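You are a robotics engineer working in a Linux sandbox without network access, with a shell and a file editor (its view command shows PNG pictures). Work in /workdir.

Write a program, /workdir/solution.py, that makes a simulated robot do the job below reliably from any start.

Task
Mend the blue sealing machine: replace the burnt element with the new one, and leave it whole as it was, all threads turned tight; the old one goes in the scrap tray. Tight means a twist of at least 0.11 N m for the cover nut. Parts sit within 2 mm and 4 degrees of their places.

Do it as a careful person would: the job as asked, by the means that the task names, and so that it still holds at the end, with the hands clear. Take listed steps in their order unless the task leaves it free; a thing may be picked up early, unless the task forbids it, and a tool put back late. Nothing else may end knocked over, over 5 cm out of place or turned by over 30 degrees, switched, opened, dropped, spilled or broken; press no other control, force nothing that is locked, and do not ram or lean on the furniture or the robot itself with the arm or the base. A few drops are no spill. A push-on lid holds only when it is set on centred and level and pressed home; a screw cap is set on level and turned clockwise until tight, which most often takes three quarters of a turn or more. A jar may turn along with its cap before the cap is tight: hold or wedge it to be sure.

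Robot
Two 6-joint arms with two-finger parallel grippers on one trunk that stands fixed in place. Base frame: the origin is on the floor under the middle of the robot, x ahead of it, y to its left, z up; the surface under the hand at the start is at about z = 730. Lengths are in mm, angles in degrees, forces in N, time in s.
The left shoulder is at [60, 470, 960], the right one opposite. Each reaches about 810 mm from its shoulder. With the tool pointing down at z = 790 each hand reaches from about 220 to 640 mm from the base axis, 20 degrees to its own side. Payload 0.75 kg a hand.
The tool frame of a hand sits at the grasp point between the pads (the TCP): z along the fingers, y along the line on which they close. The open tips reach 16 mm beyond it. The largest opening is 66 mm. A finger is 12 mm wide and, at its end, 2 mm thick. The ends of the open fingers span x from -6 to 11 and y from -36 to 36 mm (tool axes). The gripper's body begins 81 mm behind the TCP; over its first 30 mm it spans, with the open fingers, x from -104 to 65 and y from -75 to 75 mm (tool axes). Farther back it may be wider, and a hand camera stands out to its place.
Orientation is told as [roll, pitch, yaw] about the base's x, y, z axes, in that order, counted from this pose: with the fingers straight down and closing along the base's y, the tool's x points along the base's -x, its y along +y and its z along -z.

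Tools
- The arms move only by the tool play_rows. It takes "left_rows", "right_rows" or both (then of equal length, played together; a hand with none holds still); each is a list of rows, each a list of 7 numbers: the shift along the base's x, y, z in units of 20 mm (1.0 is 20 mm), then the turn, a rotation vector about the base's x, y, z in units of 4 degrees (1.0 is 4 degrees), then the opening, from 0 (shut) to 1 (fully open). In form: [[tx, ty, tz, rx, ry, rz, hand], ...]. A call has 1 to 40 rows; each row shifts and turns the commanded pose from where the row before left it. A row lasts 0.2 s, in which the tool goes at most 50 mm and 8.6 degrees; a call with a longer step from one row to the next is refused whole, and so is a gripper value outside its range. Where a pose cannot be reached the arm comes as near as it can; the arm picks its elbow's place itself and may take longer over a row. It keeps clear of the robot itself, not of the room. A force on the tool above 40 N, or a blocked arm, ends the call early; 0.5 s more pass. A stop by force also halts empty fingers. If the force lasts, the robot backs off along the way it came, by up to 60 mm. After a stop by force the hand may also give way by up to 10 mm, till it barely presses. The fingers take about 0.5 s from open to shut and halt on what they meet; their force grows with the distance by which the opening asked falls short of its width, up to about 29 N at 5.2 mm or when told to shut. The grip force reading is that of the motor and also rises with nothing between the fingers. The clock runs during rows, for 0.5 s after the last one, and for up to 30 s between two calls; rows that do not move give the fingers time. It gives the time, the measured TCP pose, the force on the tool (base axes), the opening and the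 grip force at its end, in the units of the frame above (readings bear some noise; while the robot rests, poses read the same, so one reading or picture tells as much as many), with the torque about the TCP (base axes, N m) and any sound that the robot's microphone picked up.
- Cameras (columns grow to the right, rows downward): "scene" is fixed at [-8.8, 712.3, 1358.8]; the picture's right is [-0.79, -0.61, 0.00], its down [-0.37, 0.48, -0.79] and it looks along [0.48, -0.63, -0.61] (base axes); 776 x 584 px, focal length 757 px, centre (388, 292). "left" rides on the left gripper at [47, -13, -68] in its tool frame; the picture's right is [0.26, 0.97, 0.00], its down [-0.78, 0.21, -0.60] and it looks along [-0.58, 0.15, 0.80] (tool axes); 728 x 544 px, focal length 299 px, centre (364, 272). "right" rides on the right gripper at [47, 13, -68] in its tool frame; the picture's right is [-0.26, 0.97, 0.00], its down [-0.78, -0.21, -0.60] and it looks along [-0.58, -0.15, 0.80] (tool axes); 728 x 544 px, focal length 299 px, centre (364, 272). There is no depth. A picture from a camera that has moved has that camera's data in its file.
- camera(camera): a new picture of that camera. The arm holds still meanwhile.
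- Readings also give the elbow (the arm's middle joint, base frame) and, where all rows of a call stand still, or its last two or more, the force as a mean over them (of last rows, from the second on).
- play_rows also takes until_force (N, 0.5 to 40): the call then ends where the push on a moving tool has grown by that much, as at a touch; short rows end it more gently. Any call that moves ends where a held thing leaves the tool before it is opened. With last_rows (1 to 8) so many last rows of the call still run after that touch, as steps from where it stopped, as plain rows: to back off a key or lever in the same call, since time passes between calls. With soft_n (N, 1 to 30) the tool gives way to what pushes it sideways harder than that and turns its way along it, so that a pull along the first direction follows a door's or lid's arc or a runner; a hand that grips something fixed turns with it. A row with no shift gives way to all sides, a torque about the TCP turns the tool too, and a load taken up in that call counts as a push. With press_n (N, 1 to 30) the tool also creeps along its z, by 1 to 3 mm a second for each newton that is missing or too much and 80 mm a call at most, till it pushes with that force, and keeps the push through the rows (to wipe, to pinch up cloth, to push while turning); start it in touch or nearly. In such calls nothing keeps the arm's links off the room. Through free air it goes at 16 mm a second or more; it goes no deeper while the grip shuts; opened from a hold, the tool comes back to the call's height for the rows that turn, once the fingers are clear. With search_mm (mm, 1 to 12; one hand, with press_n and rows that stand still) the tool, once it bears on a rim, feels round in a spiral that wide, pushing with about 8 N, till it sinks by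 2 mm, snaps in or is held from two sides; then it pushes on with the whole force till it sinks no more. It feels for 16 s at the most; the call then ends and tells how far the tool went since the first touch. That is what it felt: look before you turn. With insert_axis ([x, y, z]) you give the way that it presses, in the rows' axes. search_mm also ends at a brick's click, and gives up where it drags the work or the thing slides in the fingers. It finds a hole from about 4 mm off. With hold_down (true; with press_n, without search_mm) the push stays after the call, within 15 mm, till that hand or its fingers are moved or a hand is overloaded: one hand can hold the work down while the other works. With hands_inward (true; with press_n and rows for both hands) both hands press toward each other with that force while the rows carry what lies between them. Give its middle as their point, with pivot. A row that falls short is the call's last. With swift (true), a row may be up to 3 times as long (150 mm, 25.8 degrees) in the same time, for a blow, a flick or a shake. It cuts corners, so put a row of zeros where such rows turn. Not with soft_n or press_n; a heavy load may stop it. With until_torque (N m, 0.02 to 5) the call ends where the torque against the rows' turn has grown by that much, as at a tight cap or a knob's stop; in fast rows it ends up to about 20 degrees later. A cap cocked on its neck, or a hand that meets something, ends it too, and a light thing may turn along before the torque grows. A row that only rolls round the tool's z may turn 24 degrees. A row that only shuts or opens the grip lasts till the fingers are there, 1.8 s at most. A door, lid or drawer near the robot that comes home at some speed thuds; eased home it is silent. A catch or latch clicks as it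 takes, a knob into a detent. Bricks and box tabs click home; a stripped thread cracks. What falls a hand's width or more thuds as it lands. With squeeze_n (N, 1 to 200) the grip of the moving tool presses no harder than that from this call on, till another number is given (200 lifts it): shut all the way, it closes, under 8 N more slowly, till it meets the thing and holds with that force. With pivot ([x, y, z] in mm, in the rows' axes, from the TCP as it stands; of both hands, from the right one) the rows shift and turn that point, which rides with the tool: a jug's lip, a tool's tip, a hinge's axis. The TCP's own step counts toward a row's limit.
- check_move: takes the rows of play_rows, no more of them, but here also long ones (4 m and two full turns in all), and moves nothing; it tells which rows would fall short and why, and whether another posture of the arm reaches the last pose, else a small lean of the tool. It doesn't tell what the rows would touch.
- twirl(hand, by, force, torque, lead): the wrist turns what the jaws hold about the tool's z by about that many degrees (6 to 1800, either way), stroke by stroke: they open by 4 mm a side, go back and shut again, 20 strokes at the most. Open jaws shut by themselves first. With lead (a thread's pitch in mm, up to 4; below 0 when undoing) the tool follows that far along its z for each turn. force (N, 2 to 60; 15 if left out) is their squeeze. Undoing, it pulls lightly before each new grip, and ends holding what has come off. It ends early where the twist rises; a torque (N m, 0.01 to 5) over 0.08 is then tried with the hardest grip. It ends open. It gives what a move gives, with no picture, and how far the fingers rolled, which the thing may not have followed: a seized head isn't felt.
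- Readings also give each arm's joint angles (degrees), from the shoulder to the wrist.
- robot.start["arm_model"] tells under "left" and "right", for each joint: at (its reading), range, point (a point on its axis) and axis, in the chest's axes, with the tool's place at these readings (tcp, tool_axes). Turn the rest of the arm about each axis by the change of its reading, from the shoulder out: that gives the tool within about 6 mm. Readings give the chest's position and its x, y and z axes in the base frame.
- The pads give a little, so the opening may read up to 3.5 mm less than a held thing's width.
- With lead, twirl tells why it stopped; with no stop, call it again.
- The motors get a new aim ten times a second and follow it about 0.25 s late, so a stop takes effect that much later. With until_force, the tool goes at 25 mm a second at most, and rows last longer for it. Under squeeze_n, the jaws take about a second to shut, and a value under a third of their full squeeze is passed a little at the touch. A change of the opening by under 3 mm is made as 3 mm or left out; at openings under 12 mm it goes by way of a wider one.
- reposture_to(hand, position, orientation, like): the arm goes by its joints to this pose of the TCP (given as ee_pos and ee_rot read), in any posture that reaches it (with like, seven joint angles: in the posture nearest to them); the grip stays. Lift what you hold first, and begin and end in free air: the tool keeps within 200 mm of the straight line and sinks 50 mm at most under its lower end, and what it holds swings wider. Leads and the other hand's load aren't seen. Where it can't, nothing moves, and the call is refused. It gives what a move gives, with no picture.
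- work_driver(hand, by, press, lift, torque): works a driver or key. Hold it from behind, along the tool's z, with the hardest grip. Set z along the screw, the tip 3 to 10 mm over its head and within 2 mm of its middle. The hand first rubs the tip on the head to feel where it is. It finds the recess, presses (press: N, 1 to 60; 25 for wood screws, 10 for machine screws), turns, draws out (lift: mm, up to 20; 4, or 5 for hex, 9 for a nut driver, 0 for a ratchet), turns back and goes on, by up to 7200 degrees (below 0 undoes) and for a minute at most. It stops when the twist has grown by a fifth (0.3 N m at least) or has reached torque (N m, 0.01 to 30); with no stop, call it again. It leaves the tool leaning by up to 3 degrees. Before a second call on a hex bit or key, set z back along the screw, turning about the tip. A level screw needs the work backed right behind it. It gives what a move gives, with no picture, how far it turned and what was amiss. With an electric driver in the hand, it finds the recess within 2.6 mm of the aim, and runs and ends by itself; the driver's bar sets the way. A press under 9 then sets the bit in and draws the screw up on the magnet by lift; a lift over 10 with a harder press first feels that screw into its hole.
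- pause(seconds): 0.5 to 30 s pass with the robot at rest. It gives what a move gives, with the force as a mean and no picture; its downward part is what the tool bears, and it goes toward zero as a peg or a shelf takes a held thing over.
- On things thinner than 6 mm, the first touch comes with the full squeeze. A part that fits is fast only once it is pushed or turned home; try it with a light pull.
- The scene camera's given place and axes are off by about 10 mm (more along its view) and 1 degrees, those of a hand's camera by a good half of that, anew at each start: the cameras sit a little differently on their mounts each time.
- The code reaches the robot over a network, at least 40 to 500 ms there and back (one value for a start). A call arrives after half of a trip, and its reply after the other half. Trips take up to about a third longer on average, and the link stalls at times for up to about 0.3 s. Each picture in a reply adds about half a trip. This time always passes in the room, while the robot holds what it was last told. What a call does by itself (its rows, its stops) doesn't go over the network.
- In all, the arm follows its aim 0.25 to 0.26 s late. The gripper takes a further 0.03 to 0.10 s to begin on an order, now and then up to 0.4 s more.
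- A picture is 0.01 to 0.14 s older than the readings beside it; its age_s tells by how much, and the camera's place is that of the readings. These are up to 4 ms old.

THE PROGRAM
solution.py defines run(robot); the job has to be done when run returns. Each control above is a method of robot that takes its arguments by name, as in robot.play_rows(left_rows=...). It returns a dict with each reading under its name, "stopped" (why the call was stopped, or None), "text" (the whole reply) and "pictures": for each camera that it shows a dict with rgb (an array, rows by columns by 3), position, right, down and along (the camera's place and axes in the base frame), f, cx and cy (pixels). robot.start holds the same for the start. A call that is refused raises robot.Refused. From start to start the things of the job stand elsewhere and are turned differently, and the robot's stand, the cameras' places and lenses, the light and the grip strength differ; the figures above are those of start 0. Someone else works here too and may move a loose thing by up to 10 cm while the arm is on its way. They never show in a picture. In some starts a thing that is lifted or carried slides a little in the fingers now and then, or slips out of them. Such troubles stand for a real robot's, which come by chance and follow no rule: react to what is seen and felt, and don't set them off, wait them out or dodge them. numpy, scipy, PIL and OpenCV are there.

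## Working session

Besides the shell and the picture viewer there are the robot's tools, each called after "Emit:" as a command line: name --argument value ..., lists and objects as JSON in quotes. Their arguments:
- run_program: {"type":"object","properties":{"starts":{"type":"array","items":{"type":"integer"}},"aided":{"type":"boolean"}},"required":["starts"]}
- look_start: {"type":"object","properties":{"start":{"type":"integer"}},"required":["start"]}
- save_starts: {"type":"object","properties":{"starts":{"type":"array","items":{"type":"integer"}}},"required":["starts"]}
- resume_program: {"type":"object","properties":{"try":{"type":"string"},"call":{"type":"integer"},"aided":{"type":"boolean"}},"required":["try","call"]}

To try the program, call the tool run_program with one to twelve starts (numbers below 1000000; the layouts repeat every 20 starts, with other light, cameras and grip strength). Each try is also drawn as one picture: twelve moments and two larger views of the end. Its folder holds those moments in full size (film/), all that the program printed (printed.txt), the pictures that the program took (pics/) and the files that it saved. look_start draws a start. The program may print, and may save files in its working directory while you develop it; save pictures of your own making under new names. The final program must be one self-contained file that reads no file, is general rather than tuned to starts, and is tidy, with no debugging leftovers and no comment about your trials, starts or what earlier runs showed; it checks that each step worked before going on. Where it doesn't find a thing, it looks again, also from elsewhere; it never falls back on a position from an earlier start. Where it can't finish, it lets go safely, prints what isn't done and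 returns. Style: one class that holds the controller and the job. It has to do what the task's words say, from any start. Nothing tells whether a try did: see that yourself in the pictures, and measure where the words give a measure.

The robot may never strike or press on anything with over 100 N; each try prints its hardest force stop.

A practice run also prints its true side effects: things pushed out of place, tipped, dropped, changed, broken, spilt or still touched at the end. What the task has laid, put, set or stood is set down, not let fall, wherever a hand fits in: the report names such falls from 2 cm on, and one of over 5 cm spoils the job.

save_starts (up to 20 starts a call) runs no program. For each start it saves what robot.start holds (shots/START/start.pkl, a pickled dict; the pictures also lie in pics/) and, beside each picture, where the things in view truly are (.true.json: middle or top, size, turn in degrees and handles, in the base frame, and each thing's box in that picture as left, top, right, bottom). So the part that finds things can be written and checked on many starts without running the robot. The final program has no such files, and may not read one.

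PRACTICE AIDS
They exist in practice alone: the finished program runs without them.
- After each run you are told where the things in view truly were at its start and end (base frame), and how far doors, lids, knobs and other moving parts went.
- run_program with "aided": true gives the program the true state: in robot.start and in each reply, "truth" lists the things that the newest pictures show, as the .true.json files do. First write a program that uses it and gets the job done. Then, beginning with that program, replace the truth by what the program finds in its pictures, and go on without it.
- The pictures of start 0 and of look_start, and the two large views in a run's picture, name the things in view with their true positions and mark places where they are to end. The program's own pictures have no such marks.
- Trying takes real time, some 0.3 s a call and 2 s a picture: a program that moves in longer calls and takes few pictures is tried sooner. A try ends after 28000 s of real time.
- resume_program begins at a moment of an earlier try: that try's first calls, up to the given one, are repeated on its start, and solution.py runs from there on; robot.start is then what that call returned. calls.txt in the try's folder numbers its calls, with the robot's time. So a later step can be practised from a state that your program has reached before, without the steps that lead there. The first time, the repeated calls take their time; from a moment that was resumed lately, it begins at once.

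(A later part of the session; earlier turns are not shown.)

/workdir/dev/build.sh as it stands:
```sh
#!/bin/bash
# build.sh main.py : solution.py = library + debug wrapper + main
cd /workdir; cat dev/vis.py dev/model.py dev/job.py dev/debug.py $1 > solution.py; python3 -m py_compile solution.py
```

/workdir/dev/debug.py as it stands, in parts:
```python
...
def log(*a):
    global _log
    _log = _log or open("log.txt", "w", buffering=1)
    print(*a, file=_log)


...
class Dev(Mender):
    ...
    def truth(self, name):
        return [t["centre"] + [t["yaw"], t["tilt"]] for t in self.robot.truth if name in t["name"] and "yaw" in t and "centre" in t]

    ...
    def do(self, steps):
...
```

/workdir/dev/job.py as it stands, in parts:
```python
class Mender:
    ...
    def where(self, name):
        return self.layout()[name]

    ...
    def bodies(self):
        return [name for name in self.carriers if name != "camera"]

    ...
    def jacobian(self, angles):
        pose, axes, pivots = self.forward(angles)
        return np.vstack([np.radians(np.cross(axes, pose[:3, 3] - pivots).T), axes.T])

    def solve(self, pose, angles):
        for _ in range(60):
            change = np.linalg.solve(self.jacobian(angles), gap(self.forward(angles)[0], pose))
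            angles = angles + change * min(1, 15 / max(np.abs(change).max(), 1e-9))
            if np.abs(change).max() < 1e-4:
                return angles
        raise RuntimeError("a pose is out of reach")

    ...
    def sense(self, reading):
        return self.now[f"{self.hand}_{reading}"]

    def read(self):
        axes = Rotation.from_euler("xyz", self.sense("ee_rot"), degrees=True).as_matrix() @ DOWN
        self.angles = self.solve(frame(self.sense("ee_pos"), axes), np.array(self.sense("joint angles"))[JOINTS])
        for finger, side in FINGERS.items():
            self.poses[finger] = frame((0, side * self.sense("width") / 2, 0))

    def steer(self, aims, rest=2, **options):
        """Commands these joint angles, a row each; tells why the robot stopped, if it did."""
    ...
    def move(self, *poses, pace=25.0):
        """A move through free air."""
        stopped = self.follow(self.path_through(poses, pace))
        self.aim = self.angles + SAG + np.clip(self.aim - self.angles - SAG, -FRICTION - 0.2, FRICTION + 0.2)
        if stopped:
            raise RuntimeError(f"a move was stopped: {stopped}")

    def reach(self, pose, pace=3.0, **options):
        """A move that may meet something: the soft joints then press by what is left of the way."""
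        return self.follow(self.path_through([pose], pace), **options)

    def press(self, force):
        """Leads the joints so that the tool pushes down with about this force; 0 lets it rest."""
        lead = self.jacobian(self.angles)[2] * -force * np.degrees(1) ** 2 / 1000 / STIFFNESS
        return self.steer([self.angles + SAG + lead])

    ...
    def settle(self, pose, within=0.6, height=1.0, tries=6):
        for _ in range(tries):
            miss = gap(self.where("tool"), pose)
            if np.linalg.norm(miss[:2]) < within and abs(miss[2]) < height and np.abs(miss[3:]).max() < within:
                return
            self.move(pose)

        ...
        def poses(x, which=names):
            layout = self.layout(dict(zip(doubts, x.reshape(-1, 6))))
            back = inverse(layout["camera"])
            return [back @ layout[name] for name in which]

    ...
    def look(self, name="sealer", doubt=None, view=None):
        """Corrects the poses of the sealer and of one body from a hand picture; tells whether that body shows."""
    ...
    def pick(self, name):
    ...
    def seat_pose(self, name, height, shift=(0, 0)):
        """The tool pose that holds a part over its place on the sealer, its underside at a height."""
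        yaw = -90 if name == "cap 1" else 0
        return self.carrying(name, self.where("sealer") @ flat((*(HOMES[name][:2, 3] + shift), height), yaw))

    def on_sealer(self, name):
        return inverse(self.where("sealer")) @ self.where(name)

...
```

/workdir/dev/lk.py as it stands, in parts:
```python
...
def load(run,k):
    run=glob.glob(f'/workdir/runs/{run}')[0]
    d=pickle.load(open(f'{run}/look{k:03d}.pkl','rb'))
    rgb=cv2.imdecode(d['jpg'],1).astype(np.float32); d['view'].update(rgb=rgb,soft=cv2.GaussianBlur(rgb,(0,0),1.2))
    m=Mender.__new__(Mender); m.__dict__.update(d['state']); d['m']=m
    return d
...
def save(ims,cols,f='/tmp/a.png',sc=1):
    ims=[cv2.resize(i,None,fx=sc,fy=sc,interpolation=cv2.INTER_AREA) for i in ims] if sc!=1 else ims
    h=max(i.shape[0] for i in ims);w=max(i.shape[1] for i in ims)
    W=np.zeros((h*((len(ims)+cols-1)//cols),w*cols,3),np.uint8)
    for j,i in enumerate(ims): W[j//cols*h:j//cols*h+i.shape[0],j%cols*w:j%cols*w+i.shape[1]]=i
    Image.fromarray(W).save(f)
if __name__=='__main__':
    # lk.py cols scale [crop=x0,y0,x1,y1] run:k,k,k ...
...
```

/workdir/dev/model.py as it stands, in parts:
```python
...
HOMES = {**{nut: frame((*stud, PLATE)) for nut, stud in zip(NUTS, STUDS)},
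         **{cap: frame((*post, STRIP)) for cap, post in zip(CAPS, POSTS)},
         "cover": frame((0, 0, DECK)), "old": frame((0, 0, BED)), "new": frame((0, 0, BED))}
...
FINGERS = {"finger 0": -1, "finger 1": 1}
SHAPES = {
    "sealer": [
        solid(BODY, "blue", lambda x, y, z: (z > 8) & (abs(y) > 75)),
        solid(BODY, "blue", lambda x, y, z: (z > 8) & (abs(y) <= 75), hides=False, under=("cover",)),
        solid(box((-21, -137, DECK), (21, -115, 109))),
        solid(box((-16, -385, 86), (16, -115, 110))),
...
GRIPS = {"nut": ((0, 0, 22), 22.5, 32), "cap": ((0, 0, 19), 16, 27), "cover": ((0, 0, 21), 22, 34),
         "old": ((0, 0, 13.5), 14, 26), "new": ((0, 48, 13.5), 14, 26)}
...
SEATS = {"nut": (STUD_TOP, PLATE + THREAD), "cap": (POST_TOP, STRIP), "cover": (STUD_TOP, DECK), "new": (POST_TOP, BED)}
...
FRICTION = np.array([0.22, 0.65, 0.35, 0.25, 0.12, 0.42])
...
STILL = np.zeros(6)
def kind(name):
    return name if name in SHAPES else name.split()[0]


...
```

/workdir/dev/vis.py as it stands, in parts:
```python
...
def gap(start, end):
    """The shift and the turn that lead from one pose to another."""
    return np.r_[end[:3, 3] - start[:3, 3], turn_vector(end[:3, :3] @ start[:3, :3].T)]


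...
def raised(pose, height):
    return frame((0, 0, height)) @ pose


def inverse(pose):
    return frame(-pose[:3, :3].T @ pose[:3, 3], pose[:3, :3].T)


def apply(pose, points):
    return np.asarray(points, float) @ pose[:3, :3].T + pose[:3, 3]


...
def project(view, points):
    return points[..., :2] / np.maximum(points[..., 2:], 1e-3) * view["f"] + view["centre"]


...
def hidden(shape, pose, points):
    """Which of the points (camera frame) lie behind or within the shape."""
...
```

```bash
cd /workdir; grep checkpoint runs/013_start7/log.txt; cat > dev/m4.py <<'E'
class X(Dev):
    def trim(m,pose,within=0.35,tries=8):
        for k in range(tries):
            miss=gap(m.where("tool"),pose)
            J=m.jacobian(m.angles); J=np.vstack([m.poses["board"][:3,:3].T@J[:3],m.poses["board"][:3,:3].T@J[3:]])
            change=np.linalg.solve(J[[0,1,5]][:,3:],miss[[0,1,5]])
            wanted=np.abs(change)*np.r_[np.linalg.norm(J[:2,3:5],axis=0),0.7]>within
            log("    trim",k,miss,change,wanted)
            if not wanted.any(): return k
            change=np.r_[0,0,0,change*wanted]
            bias=m.aim-m.angles-m.lag
            lag=np.sign(change)*FRICTION*0.7
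            before=m.angles
            m.steer([m.angles+bias+change+lag],rest=1)
            m.lag=np.clip(lag+change-(m.angles-before),-FRICTION,FRICTION)
        return tries
    def trial(m):
        name="nut 0"
        m.pick(name)
        entry,seat=SEATS["nut"]
        m.move(m.seat_pose(name,entry+40)); m.look(name); log("hand",m.poses[name][:3,3])
        rng=np.random.default_rng(0)
        for k in range(36):
            shift=rng.normal(0,0.9,2)*(k>3)
            m.move(m.seat_pose(name,entry+3.5,shift))
            if k%6==0: m.look(name); log("hand",m.poses[name][:3,3])
            if k<18:
                n=0; hover=gap(HOMES[name],m.on_sealer(name))[:3]
                m.reach(m.seat_pose(name,entry-7,shift),pace=2)
            else:
                J=m.poses["board"][:3,:3].T@m.jacobian(m.angles)[:3,1]
                drift=J[:2]/-J[2]*(m.on_sealer(name)[2,3]-entry)
                n=m.trim(m.seat_pose(name,entry,shift-drift)); hover=gap(HOMES[name],m.on_sealer(name))[:3]
                bias=m.aim-m.angles-m.lag
                m.steer([m.angles+bias+np.eye(6)[1]*(FRICTION[1]+s*(m.on_sealer(name)[2,3]-entry+6)/-J[2]) for s in (0,.2,.4,.6,.8,1)])
                m.lag=np.eye(6)[1]*FRICTION
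            log("PECK",k,n,"aim",shift,"hover",hover,"land",gap(HOMES[name],m.on_sealer(name))[:3],m.sense("contact_force"))
            m.aim_keep=m.aim
            m.press(0); m.lag=STILL
            m.move(raised(m.where("tool"),entry+3.5-m.on_sealer(name)[2,3]),pace=4)
def run(robot):
    m=X(robot,'013_start7/unscrew_nut0')
    m.do([("trial",)])
E
dev/build.sh dev/m4.py
```

```text
== checkpoint calibrate 19 50.8
== checkpoint locate_tray 23 58.9
== checkpoint locate_new 27 66.7
== checkpoint unscrew_nut0 123 235.9
== checkpoint park_nut0 144 271.0
== checkpoint unscrew_nut1 237 437.1
== checkpoint park_nut1 261 477.5
== checkpoint park_cover 285 528.8
== checkpoint park_cap0 309 569.9
== checkpoint park_cap1 330 609.5
== checkpoint scrap 356 661.9
```

Emit:
resume_program --try "013_start7" --call 123

```text
start 7: the program ran to its end; ended at 592 s after 241 calls; force stops 0; side effects: seal nut a is still touched; picture: runs/016_start7/film.png
truly, at the start (base frame, mm): new element middle [315.0, -50.0, 756.0], turned -90.0 degrees; non-stick cover middle [430.0, -160.0, 803.0], turned -90.0 degrees; terminal cap middle [430.0, -72.0, 815.0], turned -90.0 degrees; terminal cap middle [430.0, -248.0, 815.0], turned -90.0 degrees; cover nut middle [402.0, -118.0, 807.0], turned -90.0 degrees; cover nut middle [458.0, -202.0, 807.0], turned -90.0 degrees; burnt element middle [430.0, -160.0, 805.0], turned -90.0 degrees; scrap tray top [310.0, -330.0, 744.0], turned -90.0 degrees; sealing machine arm middle [430.0, -412.0, 843.0], turned to 178.0 degrees (shut 0.0, open 178.0); blue sealing machine middle [426.0, -160.0, 794.0], turned -90.0 degrees; sealer repair work board middle [355.0, -180.0, 742.0], turned -90.0 degrees; scrap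 tray middle [310.0, -330.0, 751.0], turned -90.0 degrees; sealer repair leaflet middle [673.0, -128.0, 863.0], turned -95.0 degrees
truly, at the end (base frame, mm): new element middle [315.0, -50.0, 756.0], turned -90.0 degrees; non-stick cover middle [427.0, -160.0, 803.0], turned -88.0 degrees; terminal cap middle [424.0, -72.0, 815.0], turned -88.0 degrees; terminal cap middle [429.0, -248.0, 815.0], turned -88.0 degrees; cover nut middle [394.0, -118.0, 826.0], turned 34.0 degrees; cover nut middle [456.0, -202.0, 807.0], turned -88.0 degrees; burnt element middle [427.0, -160.0, 805.0], turned -88.0 degrees; scrap tray top [310.0, -330.0, 744.0], turned -90.0 degrees; blue sealing machine middle [422.0, -161.0, 794.0], turned -88.0 degrees; sealer repair work board middle [355.0, -180.0, 742.0], turned -90.0 degrees; scrap tray middle [310.0, -330.0, 751.0], turned -90.0 degrees; sealer repair leaflet middle [673.0, -128.0, 863.0], turned -95.0 degrees; sealing machine arm middle [434.0, -413.0, 843.0], turned to 178.0 degrees (shut 0.0, open 178.0); kitchen scale middle [600.0, 500.0, 769.0], turned -90.0 degrees
truly, parts that move: sealing machine arm turns from 0 (shut) to 178 (open) degrees: 178 at the start, 178 to 178 on the way, 178 at the end
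```

```bash
cd /workdir; grep -E "PECK|hand|look|FAIL|Error" runs/016_start7/log.txt | cut -c1-200
```

```text
look 24 [126] board:0.00[-0.28  0.12 -0.04] sealer:0.94[ 0.74 -0.02  0.36] len=424
look 25 [128] board:0.00[0.04 0.15 0.14] sealer:0.72[-0.28  0.06  0.05] len=223
look 26 [132] board:0.00[-0.09  0.12  0.24] sealer:0.69[-0.4   0.03  0.08] len=198
look 27 [136] board:0.00[-0.05  0.03  0.23] sealer:0.65[-0.11 -0.32 -0.52] len=175
look 28 [140] board:0.00[-0.11  0.05 -0.12] sealer:0.82[0.81 0.34 0.37] nut 0:0.50[ 0.6  -0.15  1.38] len=200
hand [-2.51 -0.16 18.99]
look 29 [142] board:0.00[0.01 0.3  0.09] sealer:0.74[-0.12 -0.3  -0.03] nut 0:0.92[ 2.88 -0.74 -2.96] len=163
hand [-5.4  -0.88 21.95]
PECK 0 0 aim [ 0. -0.] hover [ 8.69  2.91 18.17] land [ 1.2  -1.05  7.86] [-0.1, -2.5, 4.1]
PECK 1 0 aim [0. 0.] hover [ 0.1  -1.57 18.15] land [1.32 1.47 8.27] [4.4, 3.2, 8.3]
PECK 2 0 aim [-0.  0.] hover [ 0.37  0.89 18.16] land [1.94 0.94 8.76] [0.4, 0.6, 2.6]
PECK 3 0 aim [0. 0.] hover [ 0.36  0.36 18.07] land [2.24 0.94 8.05] [1.4, 0.5, 2.9]
PECK 4 0 aim [-0.63 -1.14] hover [ 2.21  1.27 18.47] land [-0.53 -0.8   8.58] [1.4, 1.0, 2.9]
PECK 5 0 aim [-0.56  0.04] hover [ 1.66 -1.04 18.64] land [1.17 0.67 8.25] [2.3, -0.4, 3.9]
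look 30 [167] board:0.00[0.19 0.14 0.11] sealer:0.70[-0.52  0.04  0.31] nut 0:0.88[ 0.2  -0.11 -0.33] len=150
hand [-5.6  -0.99 22.28]
PECK 6 0 aim [-2.09 -0.2 ] hover [-0.68  0.36 16.57] land [-0.75 -0.92  8.33] [1.0, 0.9, 3.5]
PECK 7 0 aim [-1.12 -0.66] hover [-0.16 -0.87 16.83] land [ 0.27 -0.51  8.34] [2.1, 0.9, 5.6]
PECK 8 0 aim [-0.49 -0.28] hover [ 0.68  1.07 17.05] land [0.76 0.2  8.04] [-0.2, 0.2, 4.5]
PECK 9 0 aim [0.37 0.94] hover [ 1.44  1.97 18.76] land [2.41 1.13 8.04] [2.0, 0.6, 3.5]
PECK 10 0 aim [-0.12  1.23] hover [-0.13  0.85 16.74] land [1.31 1.54 8.74] [1.5, -0.6, 2.9]
PECK 11 0 aim [-0.6   0.32] hover [ 2.31  2.96 19.26] land [ 0.24 -0.1   8.14] [3.9, 2.6, 5.5]
look 31 [192] board:0.00[0.3  0.19 0.16] sealer:0.72[-0.1   0.12 -0.01] nut 0:0.93[ 0.07 -0.03 -0.09] len=161
hand [-5.68 -1.02 22.36]
PECK 12 0 aim [0.81 0.08] hover [ 0.94 -0.28 19.88] land [1.98 1.   7.6 ] [1.8, 1.8, 9.8]
PECK 13 0 aim [-0.67 -0.83] hover [ 1.41 -1.25 16.78] land [ 0.48 -1.23  8.88] [0.8, -0.5, 3.3]
PECK 14 0 aim [-0.41  0.2 ] hover [ 1.78 -0.48 17.58] land [ 1.47  1.18 10.11] [-0.3, -0.6, 2.3]
PECK 15 0 aim [-0.91 -0.19] hover [-0.9  -2.25 16.16] land [ 1.13 -0.95  7.79] [0.5, -0.8, 3.4]
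PECK 16 0 aim [-0.14  0.49] hover [ 1.32  0.83 17.71] land [1.31 0.54 7.87] [0.9, 0.1, 5.2]
PECK 17 0 aim [0.19 0.32] hover [-1.02  0.87 17.48] land [ 2.35 -0.01  8.48] [-0.1, -0.7, 2.1]
look 32 [217] board:0.00[-0.8   0.15  0.06] sealer:0.72[ 0.57 -0.67  0.11] nut 0:0.90[-0.01 -0.01 -0.  ] len=157
hand [-5.66 -1.04 22.36]
PECK 18 2 aim [-0.59 -0.12] hover [ 0.11  1.37 21.18] land [-2.67 -0.36  9.25] [-4.1, -4.3, 2.3]
PECK 19 4 aim [0.71 1.34] hover [ 1.59  2.1  18.38] land [0.79 1.14 9.26] [-1.3, -1.2, 2.6]
PECK 20 8 aim [-1.13  1.36] hover [-0.5   3.02 16.44] land [-1.87  2.05  9.82] [1.0, 0.7, 2.9]
PECK 21 3 aim [1.21 0.7 ] hover [ 1.59  1.68 16.49] land [ 0.27 -0.22  9.45] [-1.9, -3.2, 3.1]
PECK 22 1 aim [ 0.24 -0.28] hover [ 1.5   0.64 18.69] land [ 0.42 -0.88  9.35] [-3.2, -3.4, 2.8]
PECK 23 3 aim [1.31 1.76] hover [ 2.54  2.99 17.41] land [1.08 0.97 9.07] [-5.9, -6.3, 2.8]
look 33 [263] board:0.00[0.21 0.23 0.13] sealer:0.73[-0.48  0.76 -0.15] nut 0:0.95[-0.01 -0.01 -0.  ] len=167
hand [-5.66 -1.04 22.36]
PECK 24 8 aim [1.62 1.18] hover [ 3.44  2.85 19.39] land [ 2.56  2.01 10.47] [-2.8, -2.9, 2.2]
PECK 25 3 aim [ 0.32 -1.09] hover [ 1.82  0.12 18.48] land [-0.59 -1.7  10.95] [-2.4, -2.1, 2.9]
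PECK 26 1 aim [-0.    0.59] hover [ 0.67  2.1  18.  ] land [-0.04  1.04 10.17] [-2.8, -3.5, 0.9]
PECK 27 8 aim [-1.16  0.36] hover [-1.15 -1.24 12.87] land [-4.12 -4.48  7.93] [-4.8, -7.0, 3.1]
PECK 28 4 aim [0.39 0.63] hover [ 0.94  1.38 19.47] land [-0.62  0.15  8.03] [-4.8, -5.7, 1.9]
PECK 29 8 aim [-1.07 -0.6 ] hover [ 0.31 -0.21 16.57] land [-0.66 -2.39  8.62] [-3.6, -3.5, 1.3]
look 34 [320] board:0.00[0.3  0.15 0.15] sealer:0.73[-0.27 -0.11  0.05] nut 0:0.94[-0.01  0.01  0.  ] len=162
hand [-5.65 -1.03 22.36]
PECK 30 2 aim [-0.39 -1.05] hover [ 0.99  0.64 19.64] land [-1.41 -2.24  8.49] [-5.3, -5.7, 0.8]
PECK 31 0 aim [ 1.57 -0.45] hover [ 2.92  0.79 18.32] land [ 1.05 -1.81  8.87] [-4.5, -3.7, 2.1]
PECK 32 7 aim [ 0.3  -0.23] hover [ 1.31  1.38 17.85] land [-0.08 -0.74  7.91] [-4.4, -3.4, 3.2]
PECK 33 2 aim [1.43 1.19] hover [ 2.03  1.74 16.84] land [0.59 0.65 8.93] [-1.5, -1.8, 1.9]
PECK 34 2 aim [ 0.57 -1.98] hover [ 1.54 -0.89 18.13] land [ 0.8  -1.69 10.01] [1.9, 2.3, 2.5]
PECK 35 8 aim [0.05 0.62] hover [ 1.24  2.18 17.86] land [-0.9 -0.2  7.8] [-6.2, -7.2, 2.6]
```

```bash
cd /workdir; python3 dev/lk.py 3 1.5 crop=200,130,560,470 016_start7:26,27,28,29,31,34; sed -n 1,40p runs/016_start7/log.txt | cut -c1-200
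```

```text
== step trial
      . [124] t=238.1 p=[-28.66  43.81 143.44] yaw=0.2 tilt=[-0.35 -0.05] F=[-0.2, 0.4, -5.3] M=[0.03, -0.11, 0.13] w=30.3 g=0.0 lag=[-0.02 -0.84  0.06 -0.6  -1.04  0.61]
      . [125] t=240.3 p=[ 11.95   1.75 145.75] yaw=0.0 tilt=[0.44 0.38] F=[-5.0, -3.8, 0.9] M=[-0.08, 0.07, -0.12] w=66.0 g=0.1 lag=[-0.21  0.37  0.25 -0.48 -0.07 -0.07]
look 24 [126] board:0.00[-0.28  0.12 -0.04] sealer:0.94[ 0.74 -0.02  0.36] len=424
      . [127] t=245.2 p=[-25.28  42.07 114.96] yaw=-0.5 tilt=[0.38 0.27] F=[0.9, 1.6, 3.0] M=[-0.11, 0.01, 0.07] w=33.0 g=0.0 lag=[ 0.33  0.59  0.91 -0.37 -0.24  0.46]
look 25 [128] board:0.00[0.04 0.15 0.14] sealer:0.72[-0.28  0.06  0.05] len=223
      . [129] t=246.9 p=[-28.14  41.52 100.59] yaw=-0.1 tilt=[-0.1   0.13] F=[1.0, 1.4, 3.9] M=[-0.1, 0.02, -0.05] w=33.0 g=0.1 lag=[ 0.43  0.59  0.33 -0.13 -0.07  0.03]
      . [130] t=248.2 p=[-28.35  39.83  99.54] yaw=-0.2 tilt=[-0.21 -0.48] F=[-5.7, -7.3, 1.5] M=[0.1, 0.03, 0.1] w=33.0 g=0.0 lag=[ 0.49  0.43 -0.29 -0.23 -0.24  0.57]
      . [131] t=249.5 p=[-28.37  43.04 100.32] yaw=-0.2 tilt=[-0.2   0.33] F=[2.2, 2.8, -3.8] M=[-0.09, 0.02, -0.05] w=33.0 g=0.1 lag=[ 0.46 -0.85 -0.31 -0.37 -0.06 -0.01]
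look 26 [132] board:0.00[-0.09  0.12  0.24] sealer:0.69[-0.4   0.03  0.08] len=198
      . [133] t=251.1 p=[-28.49  41.6   88.64] yaw=0.3 tilt=[0.44 0.33] F=[0.9, 0.9, 3.4] M=[-0.05, 0.11, -0.02] w=33.0 g=0.1 lag=[ 0.39  0.99 -0.37 -0.37  0.47  0.13]
      . [134] t=252.4 p=[-32.78  40.22  83.15] yaw=-0.3 tilt=[-1.18 -0.37] F=[-7.3, -8.1, 0.7] M=[0.05, -0.09, 0.14] w=33.0 g=0.0 lag=[ 0.14  0.57 -0.83 -0.58 -0.05  0.74]
      . [135] t=253.7 p=[-29.69  40.21  83.76] yaw=0.1 tilt=[-0.37 -0.47] F=[0.0, 0.0, -5.4] M=[-0.07, 0.1, -0.08] w=33.0 g=0.1 lag=[ 0.07 -0.74 -0.84 -0.36 -0.05  0.2 ]
look 27 [136] board:0.00[-0.05  0.03  0.23] sealer:0.65[-0.11 -0.32 -0.52] len=175
      . [137] t=255.5 p=[-29.88  42.29  85.96] yaw=0.8 tilt=[-0.08 -0.29] F=[0.2, 1.3, -0.2] M=[0.01, -0.07, 0.0] w=20.4 g=33.3 lag=[-0.16 -0.64 -0.27 -0.21 -0.16  0.1 ]
      . [138] t=258.5 p=[-27.12  44.16 102.98] yaw=0.9 tilt=[-0.12 -0.34] F=[0.0, 0.8, -4.6] M=[0.07, -0.04, -0.09] w=20.4 g=33.4 lag=[-0.07 -1.28  0.64 -0.18 -0.63  0.26]
      . [139] t=260.0 p=[-26.76  45.06 134.99] yaw=-0.0 tilt=[0.39 0.29] F=[2.0, 1.4, -5.0] M=[0.07, -0.07, 0.1] w=20.4 g=33.1 lag=[ 0.23 -0.94  0.65 -0.18 -0.05  0.7 ]
look 28 [140] board:0.00[-0.11  0.05 -0.12] sealer:0.82[0.81 0.34 0.37] nut 0:0.50[ 0.6  -0.15  1.38] len=200
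hand [-2.51 -0.16 18.99]
      . [141] t=262.1 p=[-24.78  45.02  99.46] yaw=-0.3 tilt=[0.64 0.5 ] F=[0.5, 0.7, 3.0] M=[-0.01, 0.11, -0.04] w=20.4 g=32.8 lag=[ 0.54  0.54  1.56 -0.51 -0.32  0.4 ]
look 29 [142] board:0.00[0.01 0.3  0.09] sealer:0.74[-0.12 -0.3  -0.03] nut 0:0.92[ 2.88 -0.74 -2.96] len=163
hand [-5.4  -0.88 21.95]
      . [143] t=265.7 p=[-32.3   41.84  88.78] yaw=0.2 tilt=[ 0.27 -0.06] F=[-0.1, -2.5, 4.1] M=[0.05, -0.22, -0.1] w=20.4 g=33.3 lag=[ 0.57  1.01  0.18  0.16 -0.02  0.3 ]
PECK 0 0 aim [ 0. -0.] hover [ 8.69  2.91 18.17] land [ 1.2  -1.05  7.86] [-0.1, -2.5, 4.1]
      . [144] t=267.0 p=[-32.3   41.74  88.98] yaw=0.2 tilt=[ 0.27 -0.06] F=[4.0, 3.9, -2.0] M=[0.13, -0.14, -0.08] w=20.4 g=32.9 lag=[ 0.01  0.03 -0.01 -0.   -0.02  0.01]
      . [145] t=268.7 p=[-34.46  40.01  96.21] yaw=0.2 tilt=[-0.15 -0.35] F=[0.3, 1.0, -4.3] M=[0.07, -0.03, -0.05] w=20.4 g=33.0 lag=[ 0.01 -0.51 -0.72 -0.1  -0.15 -0.03]
      . [146] t=270.0 p=[-33.16  41.51  99.12] yaw=0.1 tilt=[-0.36 -0.54] F=[-7.4, -7.5, 0.8] M=[0.1, -0.08, 0.08] w=20.4 g=32.7 lag=[ 0.38  0.81 -0.31 -0.11 -0.65  0.71]
      . [147] t=272.9 p=[-32.21  44.33  89.19] yaw=-0.2 tilt=[0.35 0.12] F=[4.4, 3.2, 8.3] M=[-0.14, 0.17, 0.03] w=20.4 g=33.4 lag=[ 0.35  1.12  0.17 -0.13 -0.06  0.42]
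PECK 1 0 aim [0. 0.] hover [ 0.1  -1.57 18.15] land [1.32 1.47 8.27] [4.4, 3.2, 8.3]
      . [148] t=274.2 p=[-32.29  44.53  89.5 ] yaw=-0.3 tilt=[0.35 0.22] F=[4.9, 5.5, -1.0] M=[-0.09, -0.03, -0.01] w=20.4 g=33.2 lag=[ 0.    0.05 -0.03 -0.08  0.05 -0.06]
      . [149] t=275.9 p=[-32.94  44.5   97.31] yaw=-0.3 tilt=[0.44 0.43] F=[1.2, 2.2, -4.0] M=[0.03, -0.11, -0.04] w=20.4 g=32.8 lag=[-0.01 -0.35 -0.75 -0.18  0.49 -0.1 ]
      . [150] t=277.2 p=[-32.97  43.88  99.11] yaw=0.3 tilt=[-0.16 -0.34] F=[-6.8, -5.4, 1.2] M=[0.06, 0.05, -0.12] w=20.4 g=32.8 lag=[-0.17  0.68 -0.05 -0.35 -0.25 -0.18]
      . [151] t=280.1 p=[-31.63  43.8   89.67] yaw=0.1 tilt=[0.46 0.03] F=[0.4, 0.6, 2.6] M=[-0.02, 0.08, 0.11] w=20.4 g=32.8 lag=[-0.17  1.07  0.19 -0.17 -0.04  0.42]
PECK 2 0 aim [-0.  0.] hover [ 0.37  0.89 18.16] land [1.94 0.94 8.76] [0.4, 0.6, 2.6]
      . [152] t=281.4 p=[-32.03  43.94  89.59] yaw=0.1 tilt=[0.26 0.04] F=[2.7, 4.4, -2.6] M=[0.03, -0.07, -0.04] w=20.4 g=32.8 lag=[ 0.01 -0.06  0.09 -0.16 -0.17  0.1 ]
      . [153] t=283.0 p=[-32.98  43.91  97.3 ] yaw=0.1 tilt=[0.34 0.24] F=[0.2, 0.7, -5.2] M=[0.04, -0.11, -0.07] w=20.4 g=33.4 lag=[-0.03 -0.43 -0.68 -0.26  0.3   0.02]
      . [154] t=284.3 p=[-33.05  43.26  99.01] yaw=0.0 tilt=[ 0.04 -0.05] F=[-4.7, -5.3, 0.6] M=[0.01, -0.07, 0.08] w=20.4 g=32.8 lag=[-0.04  0.86 -0.59 -0.51  0.33  0.6 ]
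      . [155] t=287.2 p=[-31.25  43.9   88.98] yaw=-0.2 tilt=[ 0.25 -0.18] F=[1.4, 0.5, 2.9] M=[-0.06, 0.05, 0.0] w=20.4 g=32.9 lag=[ 0.13  0.91  0.59 -0.27 -0.11  0.4 ]
PECK 3 0 aim [0. 0.] hover [ 0.36  0.36 18.07] land [2.24 0.94 8.05] [1.4, 0.5, 2.9]
      . [156] t=288.5 p=[-32.    43.15  88.98] yaw=-0.2 tilt=[ 0.05 -0.37] F=[-2.6, -3.3, -1.5] M=[0.04, -0.1, -0.02] w=20.4 g=32.6 lag=[ 0.    0.01 -0.02 -0.   -0.27  0.01]
```

View /tmp/a.png

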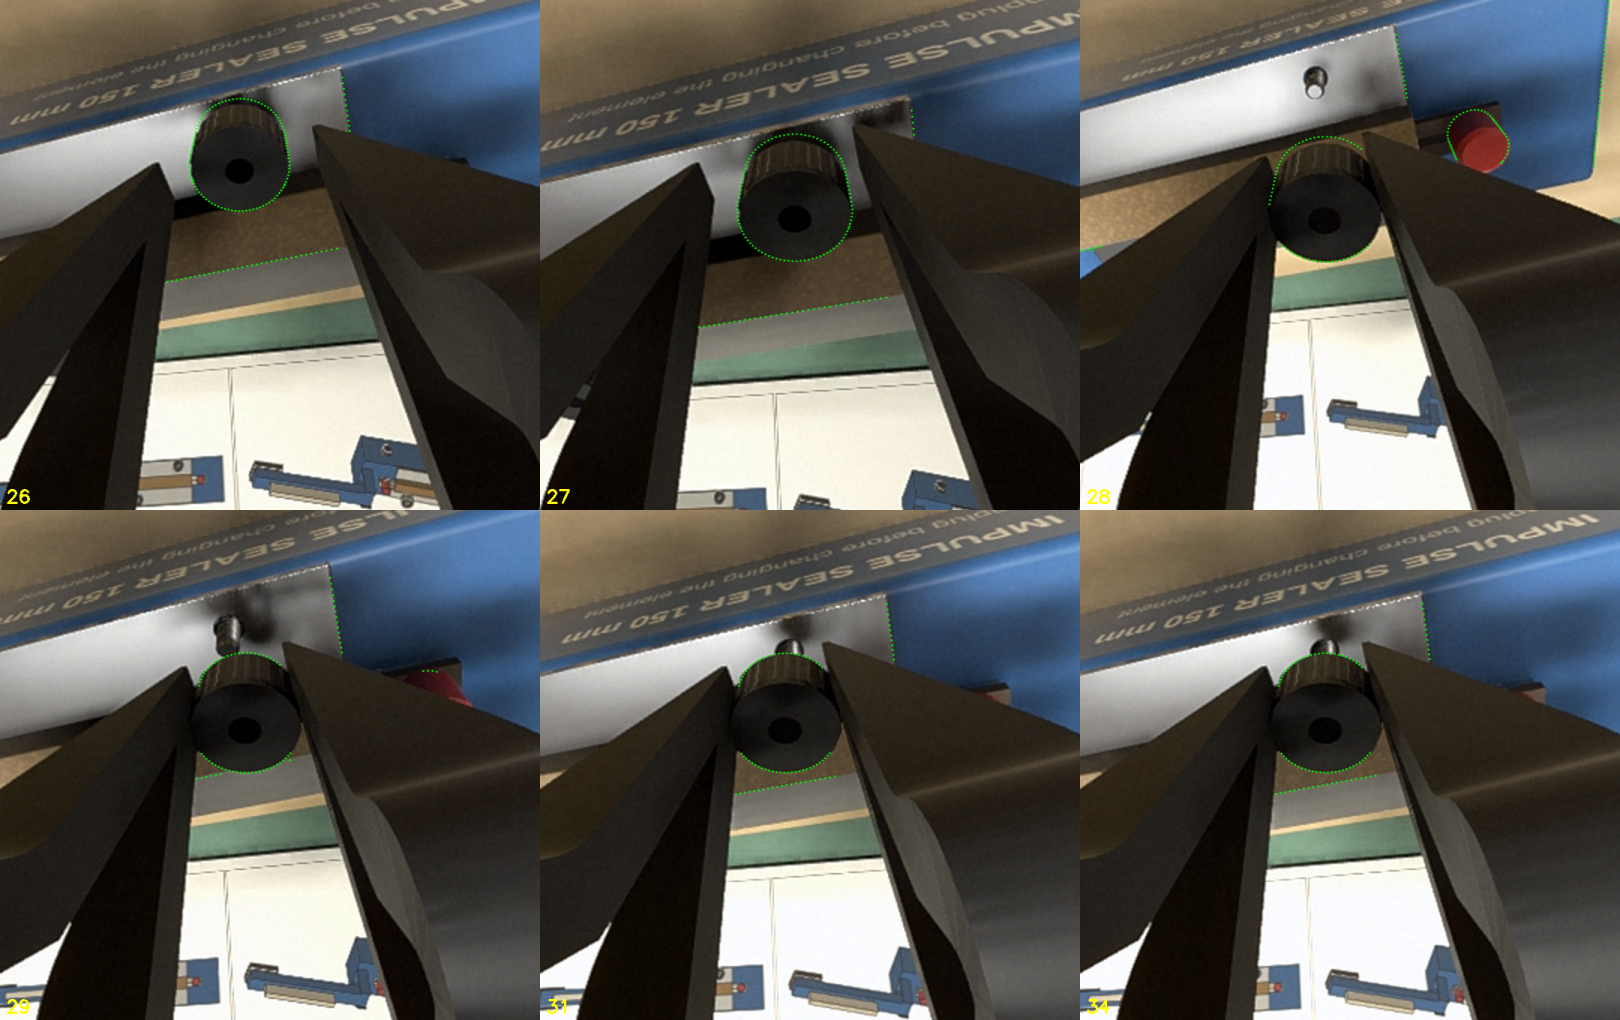

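```bash
cd /workdir; cat > dev/m4.py <<'E'
GRIPS["nut"]=((2.5,0,22),22.5,32)
class X(Dev):
    def trial(m):
        name="nut 0"
        m.pick(name)
        entry,seat=SEATS["nut"]
        m.move(m.seat_pose(name,entry+10)); m.look(name);m.look(name); log("hand",m.poses[name][:3,3])
        for k,shift in enumerate([(0,0),(0,2),(0,-2),(0,3),(0,-3),(-3,0),(0,4.5),(0,-4.5),(-4.5,0),(0,7),(0,0)]):
            m.settle(m.seat_pose(name,entry+3.5,shift),within=0.8,height=2,tries=3)
            hover=gap(HOMES[name],m.on_sealer(name))[:3]
            m.reach(m.seat_pose(name,entry-6,shift),pace=2)
            log("PECK",k,"aim",shift,"hover",hover,"land",gap(HOMES[name],m.on_sealer(name))[:3],m.sense("contact_force"))
            m.press(10); m.look(name)
            log("   pressed",gap(HOMES[name],m.on_sealer(name))[:3],m.sense("contact_force"),"hand",m.poses[name][:3,3],m.truth("cover nut"))
            m.press(0); m.lag=STILL
            m.move(raised(m.where("tool"),entry+4.5-m.on_sealer(name)[2,3]),pace=4)
def run(robot):
    m=X(robot,'013_start7/unscrew_nut0')
    m.do([("trial",)])
E
dev/build.sh dev/m4.py
```

```text
(no output)
```

Emit:
resume_program --try "013_start7" --call 123 --aided true

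```text
start 7: the program ran to its end; ended at 382 s after 105 calls; force stops 0; side effects: seal nut a is still touched; picture: runs/017_start7/film.png
truly, at the start (base frame, mm): new element middle [315.0, -50.0, 756.0], turned -90.0 degrees; non-stick cover middle [430.0, -160.0, 803.0], turned -90.0 degrees; terminal cap middle [430.0, -72.0, 815.0], turned -90.0 degrees; terminal cap middle [430.0, -248.0, 815.0], turned -90.0 degrees; cover nut middle [402.0, -118.0, 807.0], turned -90.0 degrees; cover nut middle [458.0, -202.0, 807.0], turned -90.0 degrees; burnt element middle [430.0, -160.0, 805.0], turned -90.0 degrees; scrap tray top [310.0, -330.0, 744.0], turned -90.0 degrees; sealing machine arm middle [430.0, -412.0, 843.0], turned to 178.0 degrees (shut 0.0, open 178.0); blue sealing machine middle [426.0, -160.0, 794.0], turned -90.0 degrees; sealer repair work board middle [355.0, -180.0, 742.0], turned -90.0 degrees; scrap tray middle [310.0, -330.0, 751.0], turned -90.0 degrees; sealer repair leaflet middle [673.0, -128.0, 863.0], turned -95.0 degrees
truly, at the end (base frame, mm): new element middle [315.0, -50.0, 756.0], turned -90.0 degrees; non-stick cover middle [427.0, -160.0, 803.0], turned -88.0 degrees; terminal cap middle [424.0, -72.0, 815.0], turned -88.0 degrees; terminal cap middle [429.0, -248.0, 815.0], turned -88.0 degrees; cover nut middle [396.0, -120.0, 824.0], turned 32.0 degrees; cover nut middle [456.0, -201.0, 807.0], turned -88.0 degrees; burnt element middle [427.0, -160.0, 805.0], turned -88.0 degrees; scrap tray top [310.0, -330.0, 744.0], turned -90.0 degrees; blue sealing machine middle [422.0, -160.0, 794.0], turned -88.0 degrees; sealer repair work board middle [355.0, -180.0, 742.0], turned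 -90.0 degrees; scrap tray middle [310.0, -330.0, 751.0], turned -90.0 degrees; sealer repair leaflet middle [673.0, -128.0, 863.0], turned -95.0 degrees; sealing machine arm middle [433.0, -413.0, 843.0], turned to 178.0 degrees (shut 0.0, open 178.0); kitchen scale tare button middle [514.0, 445.0, 779.0], slid to -0.0 (shut 0.0, open 2.0); marker pen middle [510.0, 630.0, 769.0], turned -172.0 degrees; kitchen scale middle [600.0, 500.0, 769.0], turned -90.0 degrees
truly, parts that move: sealing machine arm turns from 0 (shut) to 178 (open) degrees: 178 at the start, 178 to 178 on the way, 178 at the end; kitchen scale tare button slides from 0 (shut) to 2 (open) mm: -0 at the start, -0 to -0 on the way, -0 at the end
```

```bash
cd /workdir; grep -E "PECK|hand|FAIL|Error|^   \[" runs/017_start7/log.txt | cut -c1-200
```

```text
hand [-0.71 -0.93 26.15]
PECK 0 aim (0, 0) hover [-1.7   0.12 16.51] land [1.16 0.32 8.73] [1.3, 0.1, 2.6]
   pressed [-0.14  0.87  8.98] [-2.2, -3.4, 4.6] hand [-0.08 -0.72 25.36] [[395.0, -118.0, 819.0, 32.0, 1], [456.0, -201.0, 807.0, -88.0, 0]]
PECK 1 aim (0, 2) hover [ 0.95  2.36 14.9 ] land [1.44 2.61 9.  ] [0.0, 0.1, 6.5]
   pressed [0.81 2.86 9.38] [-0.3, -0.8, 7.1] hand [ 0.25 -0.61 24.94] [[396.0, -116.0, 819.0, 32.0, 1], [456.0, -201.0, 807.0, -88.0, 0]]
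PECK 2 aim (0, -2) hover [ 0.08 -2.66 15.95] land [ 0.77 -2.42  9.29] [1.6, 2.6, 5.5]
   pressed [ 0.45 -2.71  9.48] [1.6, 0.3, 6.6] hand [ 0.34 -0.57 24.83] [[396.0, -122.0, 819.0, 32.0, 1], [456.0, -201.0, 807.0, -88.0, 0]]
PECK 3 aim (0, 3) hover [-0.31  4.08 15.39] land [-0.29  3.9   9.42] [3.5, 3.5, 10.7]
   pressed [-0.34  4.06  9.64] [2.0, 0.4, 6.9] hand [ 0.44 -0.52 24.69] [[395.0, -115.0, 819.0, 32.0, 1], [456.0, -201.0, 807.0, -88.0, 0]]
PECK 4 aim (0, -3) hover [-0.32 -4.22 16.68] land [-0.85 -2.22  9.66] [1.3, -0.3, 6.3]
   pressed [-0.78 -1.93  9.6 ] [-1.5, -3.2, 6.4] hand [ 0.39 -0.51 24.76] [[395.0, -121.0, 819.0, 32.0, 0], [456.0, -201.0, 807.0, -88.0, 0]]
PECK 5 aim (-3, 0) hover [-4.53 -0.21 15.86] land [-2.55  0.21  9.84] [-1.4, 0.5, 6.1]
   pressed [-2.58 -0.08  8.74] [3.1, 3.0, 6.3] hand [-0.31 -0.83 25.56] [[392.0, -119.0, 819.0, 32.0, 1], [456.0, -201.0, 807.0, -88.0, 0]]
PECK 6 aim (0, 4.5) hover [ 0.45  5.98 17.35] land [1.05 6.17 8.55] [1.4, 2.0, 5.2]
   pressed [0.92 6.68 9.12] [-0.9, -1.9, 6.6] hand [ 0.07 -0.66 25.16] [[396.0, -112.0, 819.0, 31.0, 1], [456.0, -201.0, 807.0, -88.0, 0]]
PECK 7 aim (0, -4.5) hover [-1.51 -5.15 14.94] land [ 1.26 -3.47  8.91] [-6.2, -6.0, 4.8]
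   pressed [ 1.68 -3.2   9.15] [4.3, 4.4, 9.2] hand [ 0.05 -0.7  25.17] [[397.0, -122.0, 819.0, 32.0, 1], [456.0, -201.0, 807.0, -88.0, 0]]
PECK 8 aim (-4.5, 0) hover [-6.12  1.86 17.36] land [-4.89  1.5   9.25] [-0.2, -0.2, 6.0]
   pressed [-4.74  1.33  9.52] [0.7, 0.4, 6.2] hand [-0.13 -0.87 24.77] [[390.0, -118.0, 819.0, 32.0, 0], [456.0, -201.0, 807.0, -88.0, 0]]
PECK 9 aim (0, 7) hover [-0.13  6.21 14.32] land [0.79 8.37 9.52] [3.9, 3.4, 8.6]
   pressed [0.32 8.81 9.46] [0.9, 0.7, 7.1] hand [ 0.39 -0.55 24.72] [[395.0, -110.0, 819.0, 32.0, 1], [456.0, -201.0, 807.0, -88.0, 0]]
PECK 10 aim (0, 0) hover [-0.19 -0.24 17.04] land [ 1.4  -0.57  8.17] [-1.4, -3.5, 3.2]
   pressed [0.8  0.08 8.67] [2.7, 2.3, 4.0] hand [ 1.08 -0.36 23.87] [[397.0, -119.0, 817.0, 32.0, 1], [456.0, -201.0, 807.0, -88.0, 0]]
```

```bash
cd /workdir; python3 dev/lk.py 3 3 crop=280,190,450,340 017_start7:26,27,28,29,30,40; sed -n 8,24p runs/017_start7/log.txt | cut -c1-200
```

```text
      . [130] t=248.3 p=[-27.52  38.72  98.79] yaw=-0.3 tilt=[-0.59 -0.72] F=[-6.8, -8.0, 0.9] M=[0.14, 0.03, 0.11] w=33.0 g=0.1 lag=[ 0.44  0.6  -0.47 -0.33 -0.13  0.4 ]
      . [131] t=249.6 p=[-26.11  42.14  98.83] yaw=0.1 tilt=[-0.17  0.18] F=[2.8, 2.9, -4.3] M=[-0.11, 0.05, -0.1] w=33.0 g=0.1 lag=[ 0.46 -0.72 -0.74 -0.23  0.32  0.1 ]
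look 26 [132] board:0.00[-0.12  0.07  0.21] sealer:0.69[-0.18 -0.15 -0.06] len=202
      . [133] t=251.3 p=[-26.   40.8  89.7] yaw=-0.0 tilt=[0.4  0.19] F=[1.7, 1.0, 2.5] M=[-0.02, 0.14, 0.05] w=33.0 g=0.1 lag=[ 0.42  1.24 -0.61 -0.28  0.6   0.57]
      . [134] t=252.6 p=[-28.52  40.19  83.88] yaw=-0.0 tilt=[-0.59 -0.22] F=[-5.8, -7.0, 1.5] M=[0.03, -0.16, -0.04] w=33.0 g=0.1 lag=[ 0.41  0.75 -1.17 -0.24  0.47 -0.03]
      . [135] t=253.8 p=[-25.97  42.57  88.26] yaw=0.0 tilt=[-0.21 -0.11] F=[-0.9, -0.7, -2.8] M=[-0.04, 0.14, 0.04] w=33.0 g=0.1 lag=[ 0.36 -0.54 -0.25 -0.53 -0.11  0.67]
look 27 [136] board:0.00[0.15 0.11 0.2 ] sealer:0.70[-0.45  0.06 -0.41] len=178
      . [137] t=255.7 p=[-25.    42.64  88.15] yaw=0.4 tilt=[-0.02 -0.15] F=[4.7, 3.9, 0.2] M=[-0.08, 0.16, 0.02] w=20.4 g=32.9 lag=[ 0.35 -0.56 -0.16 -0.29 -0.04  0.53]
      . [138] t=258.6 p=[-24.14  43.98 102.76] yaw=0.4 tilt=[-0.26 -0.42] F=[-0.3, -0.1, -5.1] M=[0.09, -0.02, -0.02] w=20.4 g=33.0 lag=[ 0.3  -1.19  0.29 -0.26 -0.45  0.44]
      . [139] t=259.9 p=[-22.24  45.86 107.84] yaw=0.0 tilt=[0.62 0.47] F=[8.4, 9.0, -1.9] M=[-0.05, 0.09, 0.06] w=20.4 g=33.1 lag=[-0.11 -0.8   1.   -0.13 -0.18  0.56]
look 28 [140] board:0.00[0.08 0.18 0.13] sealer:0.77[0.55 0.05 0.57] nut 0:0.86[ 3.31 -0.79 -3.  ] len=192
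look 29 [141] board:0.00[0.07 0.18 0.09] sealer:0.76[ 0.08  0.06 -0.  ] nut 0:0.86[ 0.4  -0.15 -0.6 ] len=192
hand [-0.71 -0.93 26.15]
      . [142] t=261.9 p=[-26.75  41.91 101.75] yaw=0.0 tilt=[-0.05  0.11] F=[8.1, 8.5, -2.0] M=[-0.09, 0.0, -0.09] w=20.4 g=32.5 lag=[ 0.66 -0.81  0.6  -0.41 -0.25  0.23]
      . [143] t=263.2 p=[-29.2   42.27 101.61] yaw=-0.1 tilt=[-0.06 -0.41] F=[1.5, 1.7, -1.0] M=[0.1, -0.02, 0.08] w=20.4 g=33.2 lag=[ 0.38  0.19  0.53 -0.27 -0.33  0.42]
      . [144] t=264.5 p=[-30.25  43.14 101.66] yaw=0.2 tilt=[-0.35 -0.2 ] F=[-2.0, -2.0, 1.5] M=[-0.12, -0.01, -0.07] w=20.4 g=33.5 lag=[ 0.02  0.51  0.29 -0.17 -0.65  0.05]
      . [145] t=267.3 p=[-27.76  43.32  93.87] yaw=-0.1 tilt=[ 0.46 -0.13] F=[1.3, 0.1, 2.6] M=[0.0, 0.08, 0.05] w=20.4 g=32.4 lag=[-0.09  0.77  0.54 -0.08 -0.22  0.32]
```

View /tmp/a.png

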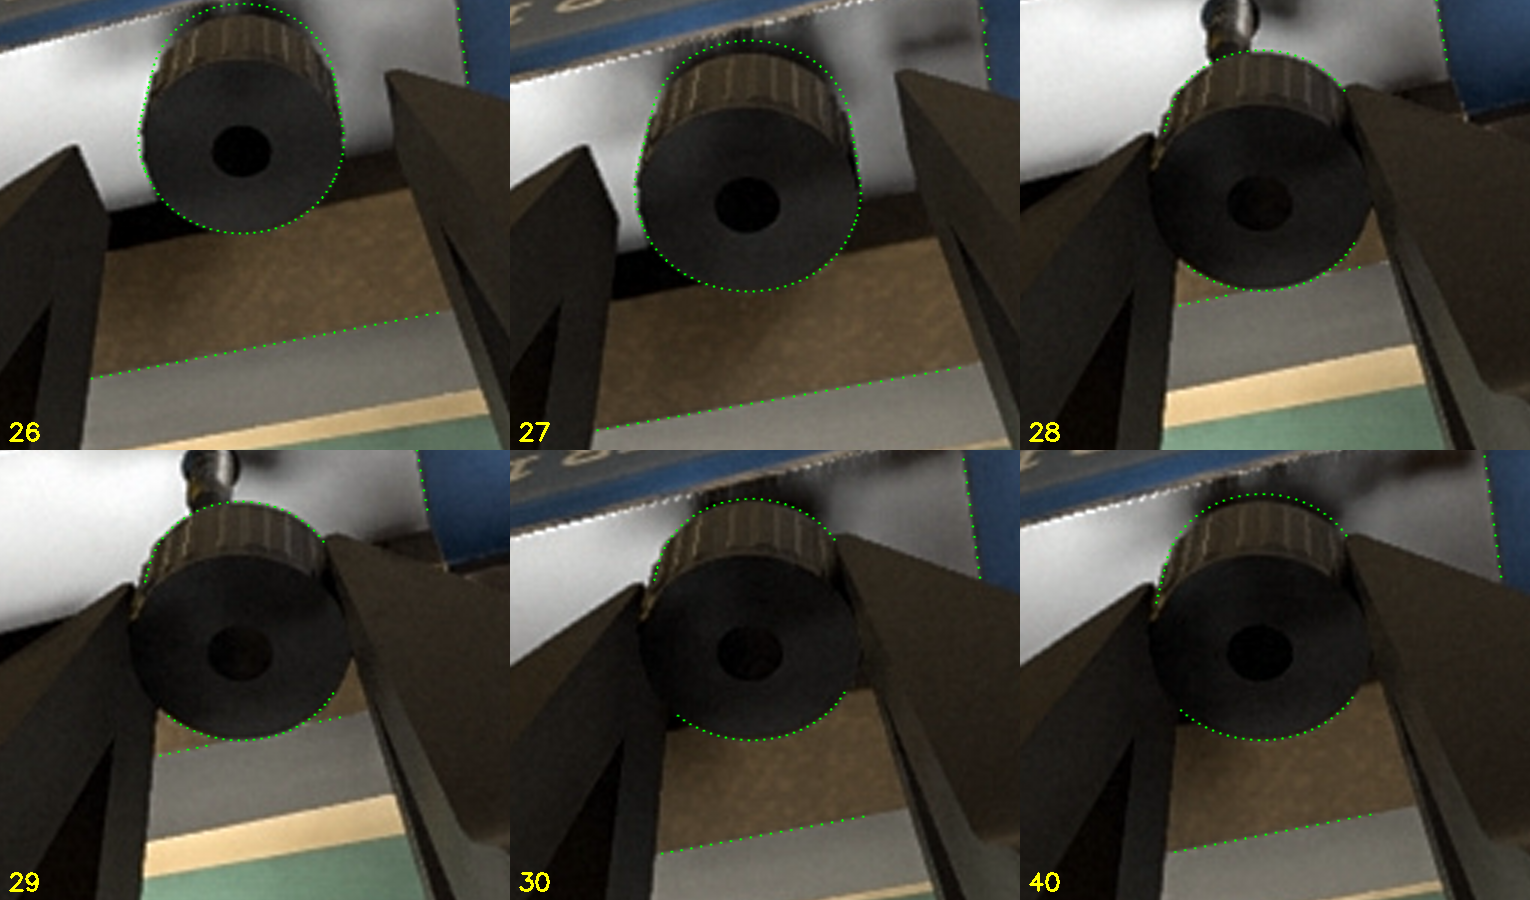

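```bash
cd /workdir; cat > /tmp/t.py <<'E'
exec(open('/workdir/dev/lk.py').read().split("if __name__")[0])
import os
ims=[]
for run in ('014_start7','013_start7','013_start12'):
  for f in sorted(glob.glob(f'/workdir/runs/{run}/look*.pkl')):
    k=int(f[-7:-4]); d=load(run,k); m=d['m']
    if 'placed' not in d: continue
    for n,p in zip(m.bodies(),d['placed']):
        if kind(n)=='nut' and m.carriers[n]!='tool':
            c=apply(p,(0,0,8)); px=project(d['view'],c); eye=inverse(p)[:3,3]
            ang=np.degrees(np.arctan2(np.hypot(*eye[:2]),eye[2]-8))
            if c[2]>10 and (px>40).all() and (px<d['view']['size']-40).all() and ang>48 and c[2]<190:
                if any(hidden(s,d['placed'][m.bodies().index(fn)],c[None])[0] for fn in FINGERS for s in SHAPES[fn]): continue
                r=int(22*299/c[2]); x,y=px.astype(int)
                crop=d['view']['rgb'][max(y-r,0):y+r,max(x-r,0):x+r]
                im=(255*(cv2.resize(crop,(300,300),interpolation=cv2.INTER_CUBIC).clip(0,255)/255)**0.55).astype(np.uint8)
                cv2.putText(im,f'{run[-2:]}:{k} {ang:.0f} {c[2]:.0f}',(4,20),0,.6,(255,255,0),2); ims.append((c[2],im))
ims.sort(key=lambda a:a[0]); print(len(ims)); save([i for _,i in ims[:30:2]],5)
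E
python3 /tmp/t.py
```

```text
22
```

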